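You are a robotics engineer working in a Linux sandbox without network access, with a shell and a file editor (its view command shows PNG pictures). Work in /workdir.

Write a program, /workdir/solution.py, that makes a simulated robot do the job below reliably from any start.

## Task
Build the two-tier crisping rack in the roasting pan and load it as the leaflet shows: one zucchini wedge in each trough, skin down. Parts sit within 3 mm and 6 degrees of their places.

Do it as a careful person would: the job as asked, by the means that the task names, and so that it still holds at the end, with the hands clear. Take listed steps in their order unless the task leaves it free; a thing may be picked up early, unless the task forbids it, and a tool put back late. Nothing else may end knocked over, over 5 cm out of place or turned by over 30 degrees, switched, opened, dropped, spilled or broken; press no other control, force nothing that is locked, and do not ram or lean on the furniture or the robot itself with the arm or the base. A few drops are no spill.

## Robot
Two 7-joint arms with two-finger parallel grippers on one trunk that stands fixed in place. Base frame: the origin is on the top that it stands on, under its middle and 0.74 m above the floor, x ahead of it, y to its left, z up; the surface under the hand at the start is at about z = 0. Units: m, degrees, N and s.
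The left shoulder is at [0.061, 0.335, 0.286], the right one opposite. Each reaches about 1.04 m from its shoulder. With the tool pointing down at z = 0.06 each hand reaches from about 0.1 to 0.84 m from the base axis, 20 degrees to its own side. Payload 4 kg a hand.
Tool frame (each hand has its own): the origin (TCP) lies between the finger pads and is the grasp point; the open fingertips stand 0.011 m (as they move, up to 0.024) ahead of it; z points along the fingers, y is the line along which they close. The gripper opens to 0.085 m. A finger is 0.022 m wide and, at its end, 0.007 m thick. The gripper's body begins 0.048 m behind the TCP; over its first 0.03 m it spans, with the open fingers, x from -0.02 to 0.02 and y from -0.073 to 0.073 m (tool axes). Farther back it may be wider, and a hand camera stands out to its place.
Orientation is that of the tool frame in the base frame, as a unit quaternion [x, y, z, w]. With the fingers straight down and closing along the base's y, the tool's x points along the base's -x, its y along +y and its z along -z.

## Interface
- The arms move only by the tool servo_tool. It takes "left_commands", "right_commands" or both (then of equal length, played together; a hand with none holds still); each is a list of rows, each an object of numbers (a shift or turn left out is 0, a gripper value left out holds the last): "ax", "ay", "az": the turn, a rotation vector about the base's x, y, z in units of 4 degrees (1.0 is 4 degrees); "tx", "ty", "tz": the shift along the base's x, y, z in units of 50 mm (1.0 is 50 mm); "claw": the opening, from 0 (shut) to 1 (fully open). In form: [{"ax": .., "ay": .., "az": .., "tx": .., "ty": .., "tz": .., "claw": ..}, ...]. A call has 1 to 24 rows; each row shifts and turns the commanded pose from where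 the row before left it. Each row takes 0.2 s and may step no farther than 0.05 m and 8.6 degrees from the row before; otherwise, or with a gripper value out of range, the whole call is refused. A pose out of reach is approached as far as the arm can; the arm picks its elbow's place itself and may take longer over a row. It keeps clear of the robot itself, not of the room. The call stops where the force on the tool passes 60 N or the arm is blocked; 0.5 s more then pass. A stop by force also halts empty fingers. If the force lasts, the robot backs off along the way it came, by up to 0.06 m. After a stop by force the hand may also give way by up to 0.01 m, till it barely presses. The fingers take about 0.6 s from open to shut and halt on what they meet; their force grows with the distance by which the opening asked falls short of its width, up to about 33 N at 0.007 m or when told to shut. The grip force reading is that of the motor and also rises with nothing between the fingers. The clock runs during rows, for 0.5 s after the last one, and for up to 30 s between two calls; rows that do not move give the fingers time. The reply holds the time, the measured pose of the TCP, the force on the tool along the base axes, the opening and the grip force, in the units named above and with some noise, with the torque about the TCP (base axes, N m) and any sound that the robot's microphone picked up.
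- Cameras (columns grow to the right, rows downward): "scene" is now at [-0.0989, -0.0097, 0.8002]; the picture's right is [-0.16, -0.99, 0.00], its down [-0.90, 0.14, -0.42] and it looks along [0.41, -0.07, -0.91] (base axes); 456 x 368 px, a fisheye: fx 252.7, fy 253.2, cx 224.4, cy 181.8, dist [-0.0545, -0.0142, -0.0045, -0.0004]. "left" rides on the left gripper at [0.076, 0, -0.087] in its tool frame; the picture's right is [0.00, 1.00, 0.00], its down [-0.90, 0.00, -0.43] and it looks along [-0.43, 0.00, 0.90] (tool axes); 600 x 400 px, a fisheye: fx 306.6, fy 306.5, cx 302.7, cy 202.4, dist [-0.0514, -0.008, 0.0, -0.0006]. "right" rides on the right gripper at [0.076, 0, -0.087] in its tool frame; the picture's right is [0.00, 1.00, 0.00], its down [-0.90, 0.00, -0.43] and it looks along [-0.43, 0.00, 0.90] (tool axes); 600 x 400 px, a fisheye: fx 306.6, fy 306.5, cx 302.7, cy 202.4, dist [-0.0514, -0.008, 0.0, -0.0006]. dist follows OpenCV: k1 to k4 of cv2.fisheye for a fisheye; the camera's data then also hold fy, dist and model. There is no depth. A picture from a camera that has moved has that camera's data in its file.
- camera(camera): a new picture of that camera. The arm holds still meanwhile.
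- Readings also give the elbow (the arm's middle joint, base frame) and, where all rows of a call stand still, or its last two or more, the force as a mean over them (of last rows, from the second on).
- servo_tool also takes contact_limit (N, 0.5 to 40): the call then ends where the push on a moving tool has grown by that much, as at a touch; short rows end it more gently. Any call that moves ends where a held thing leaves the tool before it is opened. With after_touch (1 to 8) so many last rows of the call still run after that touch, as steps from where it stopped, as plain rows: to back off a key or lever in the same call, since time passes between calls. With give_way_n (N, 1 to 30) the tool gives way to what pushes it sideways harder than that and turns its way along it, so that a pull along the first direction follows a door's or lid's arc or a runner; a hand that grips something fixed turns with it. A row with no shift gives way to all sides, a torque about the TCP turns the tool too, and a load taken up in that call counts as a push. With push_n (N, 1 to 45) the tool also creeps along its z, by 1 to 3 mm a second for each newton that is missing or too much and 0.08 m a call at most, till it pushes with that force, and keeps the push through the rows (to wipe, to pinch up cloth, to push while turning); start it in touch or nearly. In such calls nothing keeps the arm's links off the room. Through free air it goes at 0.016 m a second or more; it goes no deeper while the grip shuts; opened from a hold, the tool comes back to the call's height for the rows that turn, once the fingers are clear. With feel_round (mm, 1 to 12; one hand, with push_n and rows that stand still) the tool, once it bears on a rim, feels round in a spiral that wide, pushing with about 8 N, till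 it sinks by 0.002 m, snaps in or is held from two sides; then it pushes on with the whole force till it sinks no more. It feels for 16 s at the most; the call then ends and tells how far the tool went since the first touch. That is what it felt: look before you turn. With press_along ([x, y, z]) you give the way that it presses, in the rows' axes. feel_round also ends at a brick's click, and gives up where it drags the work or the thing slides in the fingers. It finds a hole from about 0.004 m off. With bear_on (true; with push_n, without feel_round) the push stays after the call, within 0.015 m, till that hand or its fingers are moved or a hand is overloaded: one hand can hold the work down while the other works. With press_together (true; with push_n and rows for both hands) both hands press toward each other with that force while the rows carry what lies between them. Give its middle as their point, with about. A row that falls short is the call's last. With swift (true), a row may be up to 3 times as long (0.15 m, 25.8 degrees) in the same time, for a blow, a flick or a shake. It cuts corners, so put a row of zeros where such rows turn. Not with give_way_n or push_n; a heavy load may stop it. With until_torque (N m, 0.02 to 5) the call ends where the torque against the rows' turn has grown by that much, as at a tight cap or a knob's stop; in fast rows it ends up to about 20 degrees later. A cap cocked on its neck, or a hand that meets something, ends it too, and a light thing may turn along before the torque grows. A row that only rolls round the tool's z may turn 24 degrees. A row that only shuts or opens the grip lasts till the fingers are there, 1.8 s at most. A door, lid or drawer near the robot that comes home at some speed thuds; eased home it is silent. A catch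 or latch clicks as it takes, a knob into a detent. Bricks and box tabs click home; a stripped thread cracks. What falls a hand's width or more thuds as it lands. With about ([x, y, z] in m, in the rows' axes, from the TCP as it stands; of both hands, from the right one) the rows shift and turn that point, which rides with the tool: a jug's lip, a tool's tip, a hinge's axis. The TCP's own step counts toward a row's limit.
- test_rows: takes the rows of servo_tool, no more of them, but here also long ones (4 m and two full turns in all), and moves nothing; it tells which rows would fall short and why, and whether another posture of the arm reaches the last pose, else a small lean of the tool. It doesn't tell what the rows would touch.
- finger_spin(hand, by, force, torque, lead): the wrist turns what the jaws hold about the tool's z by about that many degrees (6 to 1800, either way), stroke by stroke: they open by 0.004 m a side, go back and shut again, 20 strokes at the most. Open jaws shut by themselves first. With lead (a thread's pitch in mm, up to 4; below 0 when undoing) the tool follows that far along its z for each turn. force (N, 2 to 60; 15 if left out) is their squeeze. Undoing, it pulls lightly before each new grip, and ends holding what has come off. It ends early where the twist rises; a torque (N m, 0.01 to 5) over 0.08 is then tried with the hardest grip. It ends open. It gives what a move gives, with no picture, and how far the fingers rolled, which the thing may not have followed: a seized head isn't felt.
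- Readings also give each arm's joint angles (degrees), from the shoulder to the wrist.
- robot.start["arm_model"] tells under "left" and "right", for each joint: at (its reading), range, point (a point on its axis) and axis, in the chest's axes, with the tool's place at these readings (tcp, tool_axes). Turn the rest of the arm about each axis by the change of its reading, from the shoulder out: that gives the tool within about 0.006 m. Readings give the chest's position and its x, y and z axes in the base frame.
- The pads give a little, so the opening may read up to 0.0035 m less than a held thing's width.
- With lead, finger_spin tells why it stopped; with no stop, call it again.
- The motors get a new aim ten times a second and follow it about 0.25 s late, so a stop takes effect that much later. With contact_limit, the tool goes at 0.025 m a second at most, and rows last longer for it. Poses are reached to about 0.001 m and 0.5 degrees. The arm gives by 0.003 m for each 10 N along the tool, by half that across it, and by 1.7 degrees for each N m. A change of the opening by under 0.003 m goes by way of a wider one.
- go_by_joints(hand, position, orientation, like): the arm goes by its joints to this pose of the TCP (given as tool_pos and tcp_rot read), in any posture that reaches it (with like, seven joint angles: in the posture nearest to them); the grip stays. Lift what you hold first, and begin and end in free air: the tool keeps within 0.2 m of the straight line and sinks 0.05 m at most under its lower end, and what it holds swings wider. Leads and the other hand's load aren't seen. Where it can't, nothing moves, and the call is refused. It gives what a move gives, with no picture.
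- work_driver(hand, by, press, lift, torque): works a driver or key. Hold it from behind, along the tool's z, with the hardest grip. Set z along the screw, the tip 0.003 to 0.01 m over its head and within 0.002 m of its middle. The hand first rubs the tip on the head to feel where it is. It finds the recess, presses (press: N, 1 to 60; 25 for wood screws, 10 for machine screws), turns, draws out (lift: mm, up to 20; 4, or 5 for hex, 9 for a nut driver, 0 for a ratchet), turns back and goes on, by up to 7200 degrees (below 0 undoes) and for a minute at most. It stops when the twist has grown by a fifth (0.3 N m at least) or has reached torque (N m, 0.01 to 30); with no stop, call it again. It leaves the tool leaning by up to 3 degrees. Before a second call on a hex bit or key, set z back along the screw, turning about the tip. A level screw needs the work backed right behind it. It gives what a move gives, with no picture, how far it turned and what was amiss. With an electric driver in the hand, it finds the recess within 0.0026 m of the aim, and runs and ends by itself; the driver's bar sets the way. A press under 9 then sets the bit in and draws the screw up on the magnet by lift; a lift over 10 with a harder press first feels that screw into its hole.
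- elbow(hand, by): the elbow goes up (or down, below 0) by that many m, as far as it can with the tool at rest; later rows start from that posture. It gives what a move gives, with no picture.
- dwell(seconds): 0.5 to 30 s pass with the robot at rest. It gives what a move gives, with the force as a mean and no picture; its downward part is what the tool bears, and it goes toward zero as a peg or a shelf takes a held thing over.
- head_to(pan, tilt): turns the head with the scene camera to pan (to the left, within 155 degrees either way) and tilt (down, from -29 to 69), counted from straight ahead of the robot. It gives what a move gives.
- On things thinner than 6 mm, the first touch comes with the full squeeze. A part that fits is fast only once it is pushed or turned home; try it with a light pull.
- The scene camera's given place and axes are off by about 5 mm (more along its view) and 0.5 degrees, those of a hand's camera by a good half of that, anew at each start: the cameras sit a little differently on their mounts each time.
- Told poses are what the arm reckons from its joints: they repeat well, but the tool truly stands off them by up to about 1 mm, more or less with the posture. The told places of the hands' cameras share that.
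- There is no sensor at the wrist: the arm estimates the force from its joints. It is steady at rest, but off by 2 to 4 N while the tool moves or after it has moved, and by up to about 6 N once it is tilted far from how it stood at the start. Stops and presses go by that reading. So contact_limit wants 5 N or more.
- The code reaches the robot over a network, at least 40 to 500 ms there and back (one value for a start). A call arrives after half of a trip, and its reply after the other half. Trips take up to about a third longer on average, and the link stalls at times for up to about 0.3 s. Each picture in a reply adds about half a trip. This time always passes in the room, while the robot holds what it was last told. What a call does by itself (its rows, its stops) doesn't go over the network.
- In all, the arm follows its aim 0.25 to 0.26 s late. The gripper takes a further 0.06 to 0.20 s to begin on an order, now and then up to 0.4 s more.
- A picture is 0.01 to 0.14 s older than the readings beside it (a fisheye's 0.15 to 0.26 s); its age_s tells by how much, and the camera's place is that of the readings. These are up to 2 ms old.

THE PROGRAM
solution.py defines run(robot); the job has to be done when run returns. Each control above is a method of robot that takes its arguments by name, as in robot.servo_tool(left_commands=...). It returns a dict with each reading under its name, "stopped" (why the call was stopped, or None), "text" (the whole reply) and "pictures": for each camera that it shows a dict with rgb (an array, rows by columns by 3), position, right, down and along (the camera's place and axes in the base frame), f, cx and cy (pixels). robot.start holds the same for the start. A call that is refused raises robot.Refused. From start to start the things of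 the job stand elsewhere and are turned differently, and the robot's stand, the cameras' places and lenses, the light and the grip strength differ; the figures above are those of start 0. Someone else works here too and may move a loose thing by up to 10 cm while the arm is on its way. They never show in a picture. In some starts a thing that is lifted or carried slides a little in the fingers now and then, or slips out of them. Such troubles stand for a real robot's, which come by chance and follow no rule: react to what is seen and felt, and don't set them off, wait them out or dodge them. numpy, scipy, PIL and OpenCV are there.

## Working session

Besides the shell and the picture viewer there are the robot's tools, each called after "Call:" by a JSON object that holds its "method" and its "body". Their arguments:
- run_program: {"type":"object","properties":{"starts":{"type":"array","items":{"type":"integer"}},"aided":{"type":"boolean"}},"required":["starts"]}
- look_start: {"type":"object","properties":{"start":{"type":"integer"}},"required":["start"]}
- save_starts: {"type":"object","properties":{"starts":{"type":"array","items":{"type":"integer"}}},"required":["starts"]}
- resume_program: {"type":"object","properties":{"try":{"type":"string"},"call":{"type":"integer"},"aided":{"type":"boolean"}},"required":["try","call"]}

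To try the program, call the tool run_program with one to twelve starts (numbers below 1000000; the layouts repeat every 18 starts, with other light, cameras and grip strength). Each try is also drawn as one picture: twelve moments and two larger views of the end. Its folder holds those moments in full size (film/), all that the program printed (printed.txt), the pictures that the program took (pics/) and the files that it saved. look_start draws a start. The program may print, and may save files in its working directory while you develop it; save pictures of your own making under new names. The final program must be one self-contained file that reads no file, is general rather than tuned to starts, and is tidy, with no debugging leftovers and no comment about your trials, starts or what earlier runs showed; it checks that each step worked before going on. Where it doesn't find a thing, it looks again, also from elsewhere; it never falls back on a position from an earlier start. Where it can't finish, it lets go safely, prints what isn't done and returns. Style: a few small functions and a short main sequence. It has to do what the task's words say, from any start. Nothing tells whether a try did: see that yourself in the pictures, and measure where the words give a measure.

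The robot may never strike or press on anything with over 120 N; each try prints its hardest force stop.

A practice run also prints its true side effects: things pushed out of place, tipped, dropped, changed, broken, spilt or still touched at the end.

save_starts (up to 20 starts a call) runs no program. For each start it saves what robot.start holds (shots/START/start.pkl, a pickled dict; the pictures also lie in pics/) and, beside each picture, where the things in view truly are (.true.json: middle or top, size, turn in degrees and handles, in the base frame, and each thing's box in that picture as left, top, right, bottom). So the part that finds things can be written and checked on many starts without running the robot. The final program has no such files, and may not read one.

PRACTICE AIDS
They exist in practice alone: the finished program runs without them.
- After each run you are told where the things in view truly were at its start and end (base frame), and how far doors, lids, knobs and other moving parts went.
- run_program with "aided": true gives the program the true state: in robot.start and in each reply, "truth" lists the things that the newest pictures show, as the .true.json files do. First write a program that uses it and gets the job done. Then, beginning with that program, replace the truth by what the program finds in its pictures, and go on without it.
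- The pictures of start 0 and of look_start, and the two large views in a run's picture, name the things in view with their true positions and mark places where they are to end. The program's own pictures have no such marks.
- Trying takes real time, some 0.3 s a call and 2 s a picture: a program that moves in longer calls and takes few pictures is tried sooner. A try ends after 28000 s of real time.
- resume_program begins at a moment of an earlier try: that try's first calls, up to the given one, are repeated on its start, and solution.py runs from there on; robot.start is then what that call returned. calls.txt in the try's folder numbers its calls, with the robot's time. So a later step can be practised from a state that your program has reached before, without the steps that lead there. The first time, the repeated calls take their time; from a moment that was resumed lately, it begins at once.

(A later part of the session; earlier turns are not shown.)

```bash
cd /workdir && ls && wc -l src/*.py && cat mk.sh && cat ed.py && cat src/a_geom.py src/b_view.py src/c_models.py
```

```text
P.npy
ba0.py
cL0.npy
cR0.npy
cal.pkl
cands.pkl
cands2.pkl
cells.pkl
col.py
dbg_head.py
dbg_tail.py
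dev.py
e1.py
e10.py
e11.py
e12.py
e2.py
e3.py
e4.py
e5.py
e6.py
e7.py
e8.py
e9.py
e_1.py
e_2.py
e_3.py
ed.py
insp.pkl
kin.py
lay.pkl
lib0.py
lib1.py
mk.sh
mot0.py
pics
pv.py
rs.py
runs
shots
solution.py
src
src_v1
src_v2
src_v3
src_v4
src_v5
src_v6
start0
t1.py
t10.py
t11.py
t12.py
t13.py
t14.py
t15.py
t16.py
t17.py
t18.py
t19.py
t2.py
t20.py
t21.py
t22.py
t23.py
t24.py
t25.py
t26.py
t27.py
t28.py
t29.py
t3.py
t30.py
t31.py
t32.py
t4.py
t40.py
t41.py
t42.py
t43.py
t44.py
t45.py
t46.py
t47.py
t48.py
t49.py
t5.py
t50.py
t51.py
t52.py
t53.py
t54.py
t55.py
t56.py
t6.py
t60.py
t61.py
t62.py
t63.py
t64.py
t65.py
t66.py
t67.py
t68.py
t69.py
t7.py
t70.py
t71.py
t72.py
t73.py
t74.py
t75.py
t76.py
t77.py
t78.py
t79.py
t8.py
t80.py
t81.py
t82.py
t83.py
t84.py
t85.out
t85.py
t86.py
t87.py
t9.py
v
vis0.py
viz.py
x1.py
x10.py
x11.py
x12.py
x13.py
x14.py
x15.py
x16.py
x17.py
x18.py
x19.py
x2.py
x20.py
x4.py
x5.py
x6.py
x7.py
x8.py
x9.py
xdrop.py
xrel.py
  190 src/a_geom.py
  140 src/b_view.py
  146 src/c_models.py
   66 src/d_find.py
  160 src/e_scene.py
  133 src/f_arm.py
  328 src/g_plan.py
  196 src/h_cell.py
  375 src/i_job.py
 1734 total
#!/bin/bash
cd /workdir; cat src/[a-z]_*.py > solution.py; [ "$1" = final ] || cat dbg_tail.py $1 >> solution.py; python3 -c "import ast;ast.parse(open('solution.py').read())" && wc -l solution.py
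import sys
def rep(f,*pairs):
    p='/workdir/'+(f if '.' in f else [x for x in __import__('glob').glob('src/%s_*.py'%f)][0]); s=open(p).read()
    for a,b in zip(pairs[::2],pairs[1::2]):
        assert s.count(a)==1,(f,s.count(a),a[:70]); s=s.replace(a,b)
    open(p,'w').write(s)
def cut(f,start,end,new):
    "replace from start up to (not including) end; end None = to the file's end"
    p='/workdir/'+(f if '.' in f else [x for x in __import__('glob').glob('src/%s_*.py'%f)][0]); s=open(p).read()
    assert s.count(start)==1,(f,s.count(start),start); i=s.index(start); j=len(s) if end is None else s.index(end,i+1)
    open(p,'w').write(s[:i]+new+s[j:])
"""Builds the two-tier crisping rack in the roasting pan and loads it with zucchini wedges."""
from collections import Counter, namedtuple
from contextlib import contextmanager, suppress
from copy import copy
from functools import lru_cache, partial
from itertools import islice, permutations, product

import cv2
import numpy as np
from scipy.spatial.distance import cdist
from scipy.spatial.transform import Rotation

# ---------------------------------------------------------------- poses (4 x 4, m, degrees)

X, Y, Z = np.eye(3)
SIGNS = (-1, 1)


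def turn(vector):
    return cv2.Rodrigues(np.asarray(vector, float))[0]


def rot(axis, degrees):
    return turn(axis * np.radians(degrees))


def pose(R=np.eye(3), p=(0, 0, 0)):
    T = np.eye(4)
    T[:3, :3], T[:3, 3] = R, p
    return T


def shift(x=0, y=0, z=0):
    return pose(p=(x, y, z))


def upright(p, yaw):
    return pose(rot(Z, yaw), p)


def apply(T, points):
    return np.asarray(points, float) @ T[:3, :3].T + T[:3, 3]


def inv(T):
    return np.linalg.inv(T)


def yaw_of(T):
    return np.degrees(np.arctan2(T[1, 0], T[0, 0]))


def tilt_of(T):
    """The angle between a frame's z axis and the vertical line."""
    return np.degrees(np.arccos(min(abs(T[2, 2]), 1)))


def rotation_between(A, B):
    return np.degrees(Rotation.from_matrix(B[:3, :3] @ A[:3, :3].T).as_rotvec())


def angle_between(A, B):
    return np.degrees(np.arccos(np.clip(((A[:3, :3] * B[:3, :3]).sum() - 1) / 2, -1, 1)))


def between(A, B, share):
    return pose(turn(np.radians(rotation_between(A, B)) * share) @ A[:3, :3], A[:3, 3] + (B - A)[:3, 3] * share)


def at_height(T, z):
    return shift(z=z - T[2, 3]) @ T


def apart(A, B):
    return np.linalg.norm(A[:2, 3] - B[:2, 3])


def unit(v):
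    return v / (np.linalg.norm(v, axis=-1, keepdims=True) + 1e-12)


def chain(a, b, radius, count):
    """Balls (x, y, z, radius) in a row from a to b."""
    return np.c_[np.linspace(a, b, count), np.full(count, radius)]


def moved(T, balls):
    return np.c_[apply(T, balls[:, :3]), balls[:, 3]]


def lowest(balls):
    return (balls[:, 2] - balls[:, 3]).min()


def clearance(balls, others, rise=0.0):
    """The least gap between two sets of balls while the first is raised by up to rise."""
    others = others[((others[:, :2] > balls[:, :2].min(0) - 0.12) & (others[:, :2] < balls[:, :2].max(0) + 0.12)).all(1)]
    above = np.maximum(abs(balls[:, 2, None] + rise / 2 - others[:, 2]) - rise / 2, 0)
    gaps = np.sqrt(cdist(balls[:, :2], others[:, :2], "sqeuclidean") + above ** 2) - balls[:, 3, None] - others[:, 3]
    return gaps.min(initial=0.1)


# ---------------------------------------------------------------- the robot's body

SIDE = {"left": 1, "right": -1}
UPPER_ARM, FOREARM, WRIST_TO_TCP = 0.4208, 0.3143, 0.3095
FULL_OPENING = 0.085
HAND_CAMERA = np.array([0.076, 0, -0.087])
MAST = np.r_[chain((0, 0, 0), (0, 0, 0.11), 0.047, 6), chain((0, 0, 0.14), (-0.1, 0, 0.8), 0.04, 20)]


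def shoulder(hand):
    return np.array([0.06, 0.33 * SIDE[hand], 0.286])


def arm_base(hand):
    return np.r_[chain(shoulder(hand) * [1, 1, 0], shoulder(hand), 0.05, 12), [(*shoulder(hand), 0.07)]]


def solve_arm(hand, tool):
    """Swing, lift, bend and three wrist angles of the elbow-up posture."""
    d = tool[:3, 3] - WRIST_TO_TCP * tool[:3, 2] - shoulder(hand)
    bend = np.arccos(np.clip((d @ d - UPPER_ARM ** 2 - FOREARM ** 2) / (2 * UPPER_ARM * FOREARM), -1, 1))
    lift = np.arctan2(np.hypot(*d[:2]), d[2]) - np.arctan2(FOREARM * np.sin(bend), UPPER_ARM + FOREARM * np.cos(bend))
    swing = np.arctan2(d[1], d[0])
    M = (turn(Z * swing) @ turn(Y * (lift + bend))).T @ tool[:3, :3] * [-1, -1, 1]
    wrist = np.arctan2(M[1, 2], M[0, 2]), np.arccos(np.clip(M[2, 2], -1, 1)), np.arctan2(M[2, 1], -M[2, 0])
    return np.degrees([swing, lift, bend, *wrist])


def arm_at(hand, q):
    """The tool's pose and balls along both links for these angles."""
    upper = rot(Z, q[0]) @ rot(Y, q[1])
    fore = upper @ rot(Y, q[2])
    R = fore @ rot(Z, q[3]) @ rot(Y, q[4]) @ rot(Z, q[5] + 180)
    elbow = shoulder(hand) + UPPER_ARM * upper[:, 2]
    wrist = elbow + FOREARM * fore[:, 2]
    links = np.r_[chain(shoulder(hand), elbow, 0.058, 9)[1:], chain(elbow, wrist, 0.05, 8)]
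    return pose(R, wrist + WRIST_TO_TCP * R[:, 2]), links


def joint_margin(q):
    return np.minimum(q - (-120, -45, 14, -110, 12, -162), (120, 105, 143, 110, 112, 162) - q).min()


def pointing_down(p, yaw, lean=0):
    """A tool pose; at yaw 0 the camera is on the far side, and a lean above 0 lowers it."""
    return pose(rot(Z, yaw) @ rot(Y, lean) @ np.diag([1.0, -1, -1]), p)


def fingertip(opening):
    """How far the fingertips stand ahead of the TCP."""
    return np.sqrt(0.0575 ** 2 - (opening / 2 - 0.0057) ** 2) - 0.033


@lru_cache
def finger_balls(opening):
    y, z = opening / 2, fingertip(opening)
    return np.vstack([chain((-0.0075, s * (y + 0.0035), z - 0.0035), (0.0075, s * (y + 0.0035), z - 0.0035), 0.0035, 4)
                      for s in SIGNS] +
                     [chain((x, s * (y + 0.0065), z - 0.0125), (x, s * (y + 0.0065), z - 0.035), 0.0068, 4)
                      for s in SIGNS for x in (-0.0055, 0.0055)])


@lru_cache
def hand_balls(opening):
    """The linkage, the gripper's body, the camera and the wrist, in the tool frame."""
    y, z = opening / 2, fingertip(opening)
    balls = [chain((0, 0, -0.085), (0, 0, -0.28), 0.044, 8), chain((-0.04, 0, -0.085), (-0.04, 0, -0.11), 0.02, 2),
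             chain((0.04, 0, -0.112), (0.08, 0, -0.098), 0.02, 3), chain((0.055, -0.035, -0.16), (0.055, 0.035, -0.16), 0.022, 4)]
    for s, x in product(SIGNS, (-0.009, 0.009)):
        balls += [chain((x, s * (y + 0.025), z - 0.051), (x, s * 0.062, z - 0.095), 0.008, 6),
                  chain((x * 1.3, s * (y + 0.008), z - 0.044), (x * 1.3, s * 0.0132, -0.077), 0.008, 6)]
    return np.vstack(balls)


def body_balls(hand, tool, opening=FULL_OPENING):
    return np.r_[moved(tool, hand_balls(opening)), arm_at(hand, solve_arm(hand, tool))[1]]


def overhead(hand, T, z):
    """The pose at this height, moved aside as far as the arm's reach and the other arm's column need."""
    column = chain(shoulder(hand) * [1, -1, 0], shoulder(hand) * [1, -1, 2.5], 0.06, 24)
    for x in np.arange(0, 0.15, 0.01):
        raised = shift(x) @ at_height(T, z)
        d = apply(raised, -WRIST_TO_TCP * Z) - shoulder(hand)
        raised = shift(*unit(d[:2]) * min(np.sqrt(0.725 ** 2 - d[2] ** 2) - np.hypot(*d[:2]), 0)) @ raised
        if clearance(body_balls(hand, raised), column) > 0.02:
            break
    return raised
# ---------------------------------------------------------------- pictures and model fitting

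CLOTH_RED, WEDGE_GREEN, MAT_BLUE, SKIN_GREY = 16, 20, 10, 60


def camera_pose(picture):
    axes = np.array([picture[k] for k in ("right", "down", "along")]).T
    return pose(Rotation.from_matrix(axes).as_matrix(), picture["position"])


class View:
    """One fisheye picture with its camera's pose, its colour channels and a mask of the usable pixels."""

    def __init__(self, picture, camera, gain=1.0):
        self.camera = camera
        self.focal, self.centre = np.array([picture["f"], picture["fy"]]), np.array([picture["cx"], picture["cy"]])
        self.lens = np.r_[np.array(picture["dist"])[::-1], 1]
        self.colour = cv2.GaussianBlur(np.float32(picture["rgb"] * gain), (0, 0), 0.7)
        r, g, b = cv2.split(self.colour)
        self.grey = (r + g + b) / 3
        self.green = 2 * g - r - b
        self.red = 100 * (r - g) / (r + g + 10)
        self.cold = b - r
        self.blue = 100 * (b - r) / (b + r + 10)
        self.tint = np.minimum(abs(self.blue), 25)
        height, width = g.shape
        self.clear = np.zeros(g.shape, np.float32)
        cv2.circle(self.clear, (width // 2, height // 2), int(0.49 * width), 1, -1)
        self.clear[:3] = self.clear[-3:] = 0

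    def hide(self, balls):
        local = apply(inv(self.camera), balls[:, :3])
        distance = np.linalg.norm(local, axis=1)
        ahead = (local[:, 2] > 0.2 * distance) & (distance > 2 * balls[:, 3])
        for (u, v), radius in zip(self.project(balls[ahead, :3]), self.focal[0] * (balls[:, 3] / distance)[ahead]):
            cv2.circle(self.clear, (int(u), int(v)), int(radius) + 5, 0, -1)

    def without(self, things):
        """The same view with these things masked."""
        view = copy(self)
        view.clear = self.clear.copy()
        for thing in things:
            balls = thing.balls()
            outline = self.project(balls[:, None, :3] + balls[:, None, 3:] * np.r_[np.eye(3), -np.eye(3)])
            cv2.fillConvexPoly(view.clear, cv2.convexHull(np.int32(outline.reshape(-1, 2))), 0)
        return view

    def without_cloth(self):
        view = copy(self)
        view.clear = self.clear * (cv2.erode(self.red, np.ones((7, 7), np.uint8)) < CLOTH_RED)
        return view

    def project(self, points):
        local = (points - self.camera[:3, 3]) @ self.camera[:3, :3]
        off = np.hypot(local[..., 0], local[..., 1]) + 1e-12
        angle = np.minimum(np.arctan2(off, local[..., 2]), 1.4)
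        return local[..., :2] * (angle * np.polyval(self.lens, angle ** 2) / off)[..., None] * self.focal + self.centre


def sample(image, uv):
    return cv2.remap(image, uv.astype(np.float32), None, cv2.INTER_LINEAR)


def coverage(views, points, channel, least):
    """For each point, the share of the views that show this much of a colour there."""
    pixels = [view.project(points)[None] for view in views]
    seen = np.vstack([sample(view.clear, uv) > 0.99 for view, uv in zip(views, pixels)])
    shown = np.vstack([sample(getattr(view, channel), uv) > least for view, uv in zip(views, pixels)])
    return (seen & shown).sum(0) / np.maximum(seen.sum(0), 1)


def line(a, b, outward, count):
    """Edge points as rows of place, tangent and outward direction."""
    a, b = np.array(a, float), np.array(b, float)
    places = a + np.outer((np.arange(count) + 0.5) / count, b - a)
    return np.c_[places, np.tile(np.r_[unit(b - a), outward], (count, 1))]


def ring(centre, radius, count, start=0, end=360):
    a = np.radians(start + (end - start) * (np.arange(count) + 0.5) / count)
    outward = np.c_[np.cos(a), np.sin(a), 0 * a]
    return np.c_[centre + radius * outward, np.cross(Z, outward), outward]


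def find_edges(view, model, T, reach):
    """Looks across each model edge, reach pixels either way, for the picture's edge."""
    edges = model.edges(apply(inv(T), view.camera[:3, 3]))
    uv = view.project(apply(T, edges[:, :3]))
    seen = sample(view.clear, uv[None])[0] > 0.99
    if seen.sum() < 4:
        return None
    edges, uv = edges[seen], uv[seen]
    along, outward = (view.project(apply(T, edges[:, :3] + 1e-4 * edges[:, k:k + 3])) - uv for k in (3, 6))
    along = unit(along)
    normal = along[:, ::-1] * [1, -1]
    normal *= np.where((normal * outward).sum(1) < 0, -1, 1)[:, None]
    steps = np.arange(-reach - 1, reach + 1.1, 0.5)
    grid = uv[:, None] + steps[:, None] * normal[:, None]
    profile = sum(sample(getattr(view, model.channel), grid + k * along[:, None]) for k in (-1.2, 0, 1.2)) / 3
    slope = profile[:, 2:] - profile[:, :-2]
    strength = np.linalg.norm(slope, axis=2) if slope.ndim == 3 else model.sign * slope
    before, here, after = strength[:, :-2], strength[:, 1:-1], strength[:, 2:]
    merit = np.sqrt(np.maximum(here, 0)) * (here >= before) * (here > after) * np.exp(-0.5 * (steps[2:-2] / reach) ** 2)
    best = np.arange(len(uv)), merit.argmax(1)
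    offset = steps[2:-2][best[1]] + 0.25 * (before - after)[best] / np.minimum((before - 2 * here + after)[best], -1e-6)
    weight = np.clip(here[best] / model.contrast - 0.5, 0, 1) * (merit[best] > 0)
    return edges[:, :3], normal, np.where(weight > 0, offset, 0), weight


def nudge(step):
    return pose(turn(step[3:]), step[:3])


def fit(views, model, T, freedom, reaches=(12, 8, 5, 3, 2, 2)):
    """Refines a pose by the edges in these views; returns it with the share of edges that agree.

    freedom: how far the first guess may be off, along (m) and about (degrees) the model's own axes."""
    scale = np.r_[freedom[:3], np.radians(freedom[3:])]
    total, share = np.zeros(6), 0.0
    for reach in reaches:
        rows = []
        for view in views:
            found = find_edges(view, model, T, reach)
            if found is not None:
                points, normal, offset, weight = found
                across = [(view.project(apply(T @ nudge(step), points)) * normal).sum(1) for step in 1e-5 * np.eye(7, 6)]
                rows.append(np.c_[(np.array(across[:6]) - across[6]).T * scale / 1e-5, offset, weight])
        if sum(map(len, rows)) < 12:
            return T, 0.0
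        J, offset, weight = np.split(np.vstack(rows), (6, 7), axis=1)
        step = np.zeros((6, 1))
        for width in (1, 0.5, 0.3, 0.25):
            w = 0.5 * weight / (1 + ((offset - J @ step) / (width * reach)) ** 2) ** 2
            step = np.linalg.solve(J.T @ (w * J) + np.eye(6), J.T @ (w * offset) - total[:, None])
        total += step[:, 0]
        T = T @ nudge(step[:, 0] * scale)
        share = float(np.mean(weight * (abs(offset - J @ step) < 1)))
    return T, share


# ---------------------------------------------------------------- the things, each in its own frame

Model = namedtuple("Model", "edges channel sign contrast blur name freedom balls", defaults=[0.001, None, None, None])

PAN_FLOOR, PLATTER_FLOOR, PLATTER_RIM = 0.004, 0.0055, 0.015
TRAY_HEIGHT = 0.016
HANDLE_TOP = 0.048
SOCKETS = [(x, y) for x in (-0.048, 0.048) for y in (-0.12, 0.12)]
TROUGHS = (-0.036, 0.036, -0.087, 0.087)
TROUGH_FLOOR, TROUGH_DEPTH = 0.0075, 0.0055
POST_BODY, POST_LENGTH, POST_RADIUS = 0.046, 0.074, 0.0095
WEDGE_LENGTH, WEDGE_RADIUS, WEDGE_HALF_ANGLE = 0.0995, 0.029, 32.2
ON_SIDE = shift(y=-WEDGE_RADIUS / 2) @ pose(rot(X, 90 + WEDGE_HALF_ANGLE)) @ shift(z=-WEDGE_RADIUS)  # the ridge points to -y
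LEAFLET_TOP = np.array([0.125, 0, 0.265])


def pad_edges(eye):
    """The outline of the open finger pads, in the tool's axes and counted from the hand camera."""
    edges = []
    for s in SIGNS:
        edges += [line((-0.0109, s * 0.0427, -0.018), (-0.0109, s * 0.0427, 0.007), -s * Y, 16),
                  line((-0.007, s * 0.0427, 0.0112), (0.007, s * 0.0427, 0.0112), -s * Y, 10),
                  line((0.0087, s * 0.0437, 0.0112), (0.0087, s * 0.0482, 0.0112), Z, 6),
                  line((0.0109, s * 0.0492, 0.003), (0.0109, s * 0.0492, 0.007), s * Y, 4)]
    return np.vstack(edges) - np.r_[HAND_CAMERA, np.zeros(6)]


def pan_edges(eye):
    """The rim's outline where it hides the wall; the origin is under the pan's middle, y runs along it."""
    edges = []
    for s in SIGNS:
        edges += [line((s * 0.0762, -0.13, 0.023), (s * 0.0762, 0.13, 0.023), s * X, 30),
                  line((-0.036, s * 0.1576, 0.023), (0.036, s * 0.1576, 0.023), s * Y, 14)]
        edges += [line((k * 0.046, s * 0.1433, 0.023), (k * 0.064, s * 0.1433, 0.023), s * Y, 4) for k in SIGNS]
    edges = np.vstack(edges)
    slant = ((eye - edges[:, :3]) * edges[:, 6:]).sum(1) / eye[2]
    return edges[(slant > -1) & (slant < 0.15)]


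def tray_edges(eye):
    """The bright tops of sockets and rails; the origin is under the tray's middle, y runs along it."""
    edges = [ring((x, y, TRAY_HEIGHT), radius, 16) for x, y in SOCKETS for radius in (-0.008, 0.011)]
    for s, (x, outward) in product(SIGNS, ((0.057, -X), (0.063, X))):
        edges.append(line((s * x, -0.105, TRAY_HEIGHT), (s * x, 0.105, TRAY_HEIGHT), s * outward, 16))
    return np.vstack(edges)


def handle_edges(eye):
    """The outline of a tray's red handle, in the tray's frame."""
    edges = []
    for s in SIGNS:
        z = HANDLE_TOP if s * eye[1] < 0.006 else 0.014
        edges.append(line((-0.02, s * 0.006, z), (0.02, s * 0.006, z), s * Y, 12))
        x, z = (0.026, 0.0445) if s * eye[0] < 0.04 else (0.031, 0.014)
        edges.append(line((s * x, -0.005, z), (s * x, 0.005, z), s * X, 6))
    return np.vstack(edges)


def post_edges(eye):
    """What shows of a post's outline and shoulders; the origin is its middle, z runs along it."""
    facing, bearing = np.sign(eye[2]) or 1, np.degrees(np.arctan2(eye[1], eye[0]))
    shoulder, tip = facing * Z * POST_BODY / 2, facing * Z * POST_LENGTH / 2
    edges = [ring(shoulder, POST_RADIUS, 24), ring(tip, 0.0035, 8), ring(-shoulder, POST_RADIUS, 6, bearing - 70, bearing + 70)]
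    for s, (radius, start, end, count) in product(SIGNS, ((POST_RADIUS, -0.02, 0.02, 12), (0.0055, 0.025, 0.033, 3),
                                                           (0.0055, -0.033, -0.025, 3))):
        if np.hypot(*eye[:2]) > 0.2 * abs(eye[2]):
            side = rot(Z, bearing + s * np.degrees(np.arccos(radius / np.hypot(*eye[:2])))) @ X
            edges.append(line(radius * side + start * Z, radius * side + end * Z, side, count))
    edges = np.vstack(edges)
    rays = edges[:, None, :3] + unit(eye - edges[:, :3])[:, None] * np.arange(0.001, 0.07, 0.002)[:, None]
    radius = np.select([abs(rays[..., 2]) < POST_BODY / 2, abs(rays[..., 2]) < POST_LENGTH / 2], [POST_RADIUS, 0.0055])
    return edges[(np.hypot(rays[..., 0], rays[..., 1]) > radius - 0.0003).all(1)]


def shine_edges(eye):
    """The grey stripe that a lying post mirrors upward."""
    return np.vstack([line((0, s * 0.007, -0.023), (0, s * 0.007, 0.023), s * Y, 14) for s in SIGNS] +
                     [line((0, s * 0.004, k * 0.025), (0, s * 0.003, k * 0.036), s * Y, 4) for s in SIGNS for k in SIGNS] +
                     [line((0, -0.003, k * 0.037), (0, 0.003, k * 0.037), k * Z, 3) for k in SIGNS])


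def wedge_edges(eye, half_angle=WEDGE_HALF_ANGLE, skin=False):
    """A wedge's outline and, with skin, that of its skin; the origin is in the middle of the skin, x runs along it."""
    a = np.radians(np.linspace(-half_angle, half_angle, 5))
    corners = np.r_[WEDGE_RADIUS * np.c_[0 * a, np.sin(a), 1 - np.cos(a)], [WEDGE_RADIUS * Z]]
    following, half = np.roll(corners, -1, axis=0), X * WEDGE_LENGTH / 2
    normals = unit(np.cross(following - corners, X))
    facing = ((eye - corners) * normals).sum(1) > 0
    bleed = 0.0009 * np.clip(eye[0] / half[0], -1, 1) * X  # the colour reaches farther at the end that faces the camera
    edges = []
    for k, (corner, after) in enumerate(zip(corners, following)):
        if facing[k] != facing[k - 1]:
            edges.append(line(corner - half, corner + half, unit(normals[k] + normals[k - 1]), 24))
        elif skin and facing[k] and k in (0, 4):
            edges.append(line(corner - half, corner + half, unit(corners[2] - corner), 24))
        for s in SIGNS:
            if facing[k] != (s * eye[0] > half[0]):
                edges.append(line(corner + s * half + bleed, after + s * half + bleed, unit(normals[k] + s * X), 2 if k < 4 else 6))
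    return np.vstack(edges)


def platter_edges(eye):
    """The outline of the platter that the wedges are served on; its ribs run along y."""
    return np.vstack([line((s * 0.128, -0.1, 0.014), (s * 0.128, 0.1, 0.014), s * X, 30) for s in SIGNS] +
                     [line((-0.112, s * 0.116, 0.014), (0.112, s * 0.116, 0.014), s * Y, 30) for s in SIGNS])


def leaflet_edges(eye):
    """The foot of the standing leaflet; the origin is its middle, and the leaflet leans toward x."""
    return np.vstack([line(-0.205 * Y, 0.205 * Y, -unit(LEAFLET_TOP), 40)] +
                     [line(s * 0.21 * Y, s * 0.21 * Y + LEAFLET_TOP / 3, s * Y, 10) for s in SIGNS])


def frame_balls(x, y, top, radius):
    """Balls round a rectangle's edge, inside these half sizes."""
    corners = np.array([(1, 1), (-1, 1), (-1, -1), (1, -1), (1, 1)]) * (x - radius, y - radius)
    return np.vstack([chain((*a, top - radius), (*b, top - radius), radius, int(np.hypot(*(b - a)) / radius / 1.4))
                      for a, b in zip(corners, corners[1:])])


PADS = Model(pad_edges, "grey", 1, 3)
HANDLE = Model(handle_edges, "red", -1, 3, 0.0015)
CAP = Model(lambda eye: ring(Z * POST_BODY / 2, POST_RADIUS, 24), "tint", 1, 2, 0.0015)
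SOCKET = Model(lambda eye: ring(-Z * POST_BODY / 2, -0.008, 24), "grey", -1, 3)
SHINE = Model(shine_edges, "tint", 1, 2, 0.0015)
PAN = Model(pan_edges, "cold", 1, 2, 0.003, "roasting pan", (0.004, 0.004, 0, 0, 0, 2),
            np.vstack([frame_balls(0.0755, 0.144, 0.024, 0.004)] +
                      [chain((-0.036, s * 0.152, 0.018), (0.036, s * 0.152, 0.018), 0.006, 9) for s in SIGNS]))
TRAY = Model(tray_edges, "grey", -1, 3, 0.001, "tray", (0.003, 0.003, 0.002, 0.5, 0.5, 2),
             np.r_[frame_balls(0.064, 0.131, TRAY_HEIGHT, 0.004), chain((-0.023, 0, 0.042), (0.023, 0, 0.042), 0.006, 7)])
POST = Model(post_edges, "colour", 0, 3, 0.001, "post", (0.003, 0.003, 0.002, 2, 2, 0.01),
             np.r_[chain(-0.016 * Z, 0.016 * Z, POST_RADIUS, 5), chain(-0.0315 * Z, 0.0315 * Z, 0.0055, 2)])
HELD_POST = POST._replace(edges=lambda eye: np.r_[post_edges(eye), ring(np.sign(eye[2]) * Z * POST_LENGTH / 2, 0.0035, 16)],
                          contrast=6)
WEDGE = Model(wedge_edges, "green", -1, 5, 0.0025, "wedge", (0.005, 0.004, 0.005, 6, 8, 5),
              np.vstack([chain((-0.04, 0, 0.01), (0.04, 0, 0.01), 0.01, 9)] +
                        [chain((-0.047, y, z), (0.047, y, z), 0.003, 16) for y, z in ((-0.012, 0.005), (0.012, 0.005), (0, 0.025))]))
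FALLEN = Model(partial(wedge_edges, skin=True), "cold", 1, 2.5, 0.0025, "fallen wedge", (0.005, 0.003, 0.003, 0.7, 3, 3), WEDGE.balls)
FALLEN_OUTLINE = WEDGE._replace(channel="blue", sign=1, contrast=1.5)
HELD_WEDGE = WEDGE._replace(edges=partial(wedge_edges, half_angle=31.3))  # between the fingers it looks narrower
PLATTER = Model(platter_edges, "tint", 1, 2, 0.003, "platter", (0.004, 0.004, 0, 0, 0, 2),
                np.vstack([frame_balls(0.128, 0.116, PLATTER_RIM, 0.003)] +
                          [chain((x, -0.11, 0.0105), (x, 0.11, 0.0105), 0.0028, 56) for x in (-0.09, -0.03, 0.03, 0.09)]))
LEAFLET = Model(leaflet_edges, "tint", 1, 2, 0.003, "leaflet", (0.005, 0.02, 0, 0, 0, 2),
                np.vstack([chain((0.012, y, 0), LEAFLET_TOP + (0.012, y, -0.006), 0.012, 18) for y in np.linspace(-0.2, 0.2, 22)]))
CLOTH = Model(None, "red", -1, 3, name="cloth", balls=np.zeros((0, 4)))
```

```bash
cd /workdir && cat src/d_find.py src/e_scene.py
```

```text
# ---------------------------------------------------------------- finding things

MAT_COLOUR = np.array([115, 145, 165])


def calibrate(pictures, mount):
    """A hand camera's true mount, from its own finger pads, and its colour gain, from the mat."""
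    views = [View(picture, mount) for picture in pictures]
    colours, blue = (np.concatenate([getattr(v, k)[(v.clear > 0) & (v.grey > 50)] for v in views]) for k in ("colour", "blue"))
    gain = MAT_COLOUR / np.median(colours[blue > np.percentile(blue, 92) - 5], axis=0)
    view = View({**pictures[0], "rgb": np.max([picture["rgb"] for picture in pictures], axis=0)}, mount, gain)
    grey, view.grey = view.grey, np.minimum(view.grey, 90)
    pads, _ = fit([view], PADS, pose(p=HAND_CAMERA), [0.004] * 3 + [0.3] * 3, (20, 14, 10, 6, 4))
    view.grey = grey
    pads, share = fit([view], PADS, pads, [0.004] * 3 + [0.2] * 3, (3, 2, 2))
    return pose(p=HAND_CAMERA) @ inv(pads) @ mount, gain, share


def plane(area, z, cell):
    """A grid of points at one height over an area (lowest and highest x, y)."""
    xs, ys = (np.arange(low, high, cell) for low, high in np.transpose(area))
    return np.stack(np.broadcast_arrays(xs[:, None], ys[None], float(z)), -1)


def direction(x, y, sign):
    """An edge's direction as a complex number; without a sign, opposite directions count alike."""
    return (x + 1j * y) ** (1 if sign else 2)


def edge_map(views, model, points, cell):
    """The edge directions that the views agree on at these points."""
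    total, count = np.zeros(points.shape[:2], np.complex64), np.full(points.shape[:2], 0.5, np.float32)
    for view in views:
        uv, ray = view.project(points), view.camera[:3, 3] - points
        weight = np.clip(4 * ray[..., 2] / np.linalg.norm(ray, axis=2) - 2.2, 0, 1) * (sample(view.clear, uv) > 0.99)
        image = cv2.GaussianBlur(sample(getattr(view, model.channel), uv), (0, 0), model.blur / cell)
        slope = direction(*np.gradient(np.atleast_3d(image), axis=(0, 1)), model.sign).sum(2)
        total, count = total + weight * slope / (abs(slope) + direction(model.contrast, 0, model.sign).real), count + weight
    return (model.sign or 1) * total / count


def search(views, model, area, poses, count):
    """The best few matches for the model's outline from above, anywhere in the area, in one of these poses."""
    cell, maps, scores = 1.5 * model.blur, {}, []
    for T in poses:
        edges = model.edges(apply(inv(T), (0, 0, 10)))
        places, outward = apply(T, edges[:, :3]), unit(edges[:, 6:] @ T[:2, :3].T)
        z = round(np.median(places[:, 2]), 3)
        points = plane(area, z, cell)
        if z not in maps:
            maps[z] = edge_map(views, model, points, cell)
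        cells = np.int32(np.round(places[:, :2] / cell))
        middle = abs(cells).max()
        kernel = np.zeros((2 * middle + 1,) * 2, complex)
        np.add.at(kernel, tuple((cells + middle).T), direction(*outward.T, model.sign) / len(cells))
        scores.append(sum(cv2.filter2D(np.float32(part(maps[z])), -1, part(kernel).copy(), borderType=cv2.BORDER_CONSTANT)
                          for part in (np.real, np.imag)))
    best, which = np.max(scores, axis=0), np.argmax(scores, axis=0)
    found = []
    for _ in range(count):
        i, j = np.unravel_index(best.argmax(), best.shape)
        found.append((shift(*points[i, j, :2]) @ poses[which[i, j]], float(best[i, j])))
        cv2.circle(best, (int(j), int(i)), int(0.018 / cell), -1, -1)
    return found


class Thing:
    """A thing on the mat; with a base (another thing or an arm) it moves along with that."""

    def __init__(self, model, T, share=0.0):
        self.model, self.local, self.share, self.base, self.shoves = model, T, share, None, 0
        self.in_cloth = 0.0  # for a wedge, how much of its end along x is surrounded by cloth

    @property
    def pose(self):
        return self.base.pose @ self.local if self.base else self.local

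    def put(self, T, base):
        self.base, self.local = base, inv(base.pose) @ T if base else T

    @contextmanager
    def supposed(self, T):
        """Lets a loose thing be in another pose for a while."""
        actual, self.local = self.local, T
        yield
        self.local = actual

    def balls(self):
        return moved(self.pose, self.model.balls)

    def overlaps(self, others):
        return any(clearance(self.balls(), other.balls()) < -0.005 for other in others)


def refine(views, model, T, freedom, last):
    """Fits to all views, then closely to each of the last one or two; where that agrees poorly, also from poses round T."""
    def attempt(start):
        rough, _ = fit(views, model, start, freedom)
        poses, shares = zip(*(fit([view], model, rough, np.minimum(freedom, [0.0005] * 3 + [0.1] * 3), (2, 2))
                              for view in views[-last:]))
        return between(poses[0], poses[-1], 0.5), max(shares)

    best = attempt(T)
    if best[1] < 0.7:
        loose = np.diag(np.r_[freedom[:3], np.radians(freedom[3:])])[np.array(freedom) > [0.001] * 3 + [1] * 3]
        other = max((attempt(T @ nudge(k * axis)) for axis in loose for k in (-2, 2, -4.5, 4.5)), key=lambda found: found[1])
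        if other[1] > best[1] + 0.15:
            return other
    return best


def find_slide(views, T):
    """The pose of a held post, which may have slid down through the fingers."""
    fits = [fit(views, HELD_POST, shift(z=-drop) @ T, (0.0004, 0.0004, 0.001, 0.3, 0.3, 0.01), (3, 2))
            for drop in np.arange(0, 0.021, 0.002)]
    best = max(fits, key=lambda found: found[1])
    return best if best[1] > fits[0][1] + 0.12 else fits[0]


def chance(views, T, model=POST):
    """The share of edges that agree just beside this pose, as they do on any busy ground."""
    return np.mean([fit(views, model, shift(x, y) @ T, [1e-5] * 6, (2,))[1] for x, y in product((-0.005, 0.005), repeat=2)])


def socket_filled(views, T):
    """Whether the views speak for a post in this pose rather than for the empty socket, which shows more clearly."""
    post, socket = (fit(views, model, T, [0.0005] * 3 + [0.3] * 3, (3, 2))[1] - chance(views, T, model) for model in (POST, SOCKET))
    return post > socket - 0.25


def nearest(views, T, count=7):
    return sorted(views, key=lambda view: apart(view.camera, T))[:count]


def merit(views, part):
    """How well the outline, the colour and the surroundings speak for a found part."""
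    near = nearest(views, part.pose)
    green = coverage(near[:5], part.balls()[:9, :3], "green", WEDGE_GREEN).mean()
    if part.model is POST:
        mat = coverage(near[:5], ring(part.pose[:3, 3] * [1, 1, 0], 0.03, 16)[:, :3], "blue", MAT_BLUE).mean()
        return part.share - chance(near, part.pose) + 0.1 * mat - 0.2 * green
    if part.model is WEDGE:
        return part.share * (green > 0.4) - 0.15 * (tilt_of(part.pose) > 35)
    if part.model is FALLEN:
        flesh, skin = (apply(part.pose, np.linspace((-0.04, 0.008, z), (0.04, 0.008, z), 9)) for z in (0.0165, 0.001))
        shows = max(coverage([view], flesh, "green", WEDGE_GREEN).mean() for view in near) > 0.8
        return part.share * (shows and coverage(near, skin, "grey", SKIN_GREY).mean() < 0.3) - 0.1
    return part.share


def in_cloth(views, T):
    """How much cloth shows round the end along x of a wedge in this pose."""
    points = [(x, s * 0.022, 0.005) for x in (0.025, 0.035, 0.045) for s in SIGNS] + [(0.056, y, 0.005) for y in (-0.01, 0, 0.01)]
    return coverage(nearest(views, T, 5), apply(T, points), "red", CLOTH_RED).mean()


def find(views, model, area, poses, count, marker=None):
    """Likely things of one model; a marker is a part of it that is easier to search for."""
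    found = []
    for T, _ in search(views, marker or model, area, poses, count):
        near = nearest(views, T)
        if marker is HANDLE:
            T, _ = fit(near, HANDLE, T, (0.003, 0.003, 0.004, 0.05, 0.05, 3), (5, 3, 2))
        for reaches in ((9, 6, 4), (5, 3, 2, 2)):
            T, share = fit(near, model, T, model.freedom, reaches)
        found.append(Thing(model, T, share))
    return found


def resting(heights, step, span=180, tipped=np.eye(4)):
    return [upright(Z * z, yaw) @ tipped for z in heights for yaw in range(-span // 2, span // 2, step)]


def find_parts(views, model, area):
    """Likely trays, posts or wedges, in every way that they can lie."""
    if model is TRAY:
        return [tray for z in (0.008, 0.035, 0.066) for tray in find(views, TRAY, area, resting([z], 5), 6, HANDLE)]
    if model is POST:
        return (find(views, POST, area, [shift(z=0.037)], 14, CAP) + find(views, POST, area, [shift(z=0.049)], 10, CAP) +
                find(views, POST, area, resting((0.0095, 0.022, 0.042), 8, tipped=pose(rot(Y, 90))), 20, SHINE))
    views = [view.without_cloth() for view in views]
    fallen = [resting((0.002, 0.016, 0.076), 10, tipped=upright(0 * Z, yaw) @ ON_SIDE) for yaw in (0, 180)]
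    return sum((find(views, FALLEN, area, poses, 20, FALLEN_OUTLINE) for poses in fallen),
               find(views, WEDGE, area, resting((0.002, 0.016, 0.076), 10), 26))


def patches(views, area, channel, least):
    """Grid points where most views from above show this much of a colour, each with its distance from the patch's edge."""
    points = plane(area, 0.005, 0.004)
    votes = np.zeros(points.shape[:2])
    for view in views:
        uv = view.project(points)
        usable = (sample(view.clear, uv) > 0.99) & (unit(view.camera[:3, 3] - points)[..., 2] > 0.75)
        votes += usable * np.where(sample(getattr(view, channel), uv) > least, 1, -2)
    mask = np.pad(cv2.morphologyEx(np.uint8(votes > 0), cv2.MORPH_OPEN, np.ones((6, 6), np.uint8)), 1)
    points[..., 2] = 0.004 * cv2.distanceTransform(mask, cv2.DIST_L2, 3)[1:-1, 1:-1]
    return points[::2, ::2][points[::2, ::2, 2] > 0]


def find_cloth(views, area):
    """Heaps of cloth and other reddish clutter, taken to rise from their edges."""
    x, y, inside = patches(views, area, "red", CLOTH_RED).T
    balls = np.c_[x, y, np.minimum(1.1 * inside - 0.008, 0.105), np.full(len(x), 0.005)]
    return Thing(CLOTH._replace(balls=balls), np.eye(4))


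def heap_middle(cloth, near):
    """The middle of the heap of cloth that lies round this place."""
    points = np.r_[cloth.balls()[:, :2], [near]]
    for _ in range(8):
        near = points[np.hypot(*(points - near).T) < 0.16].mean(0)
    return near


def find_mat(picture):
    """The y of the mat's right and left edge, from the head camera's picture of the strip round the robot."""
    view = View(picture, camera_pose(picture))
    points = plane([(-0.06, -1.2), (0.06, 1.2)], 0, 0.004)
    uv = view.project(points)
    blue = sample(cv2.GaussianBlur(view.blue, (0, 0), 1), uv)
    seen = (sample(view.clear, uv) > 0.99) & (sample(view.colour, uv)[..., 2] > 40)
    mat = cv2.morphologyEx(np.uint8(seen & (blue > np.percentile(blue[seen], 80) - 7)), cv2.MORPH_OPEN, np.ones((7, 7)))
    ys = points[0, mat.any(0), 1]
    return ys.min(), ys.max()
```

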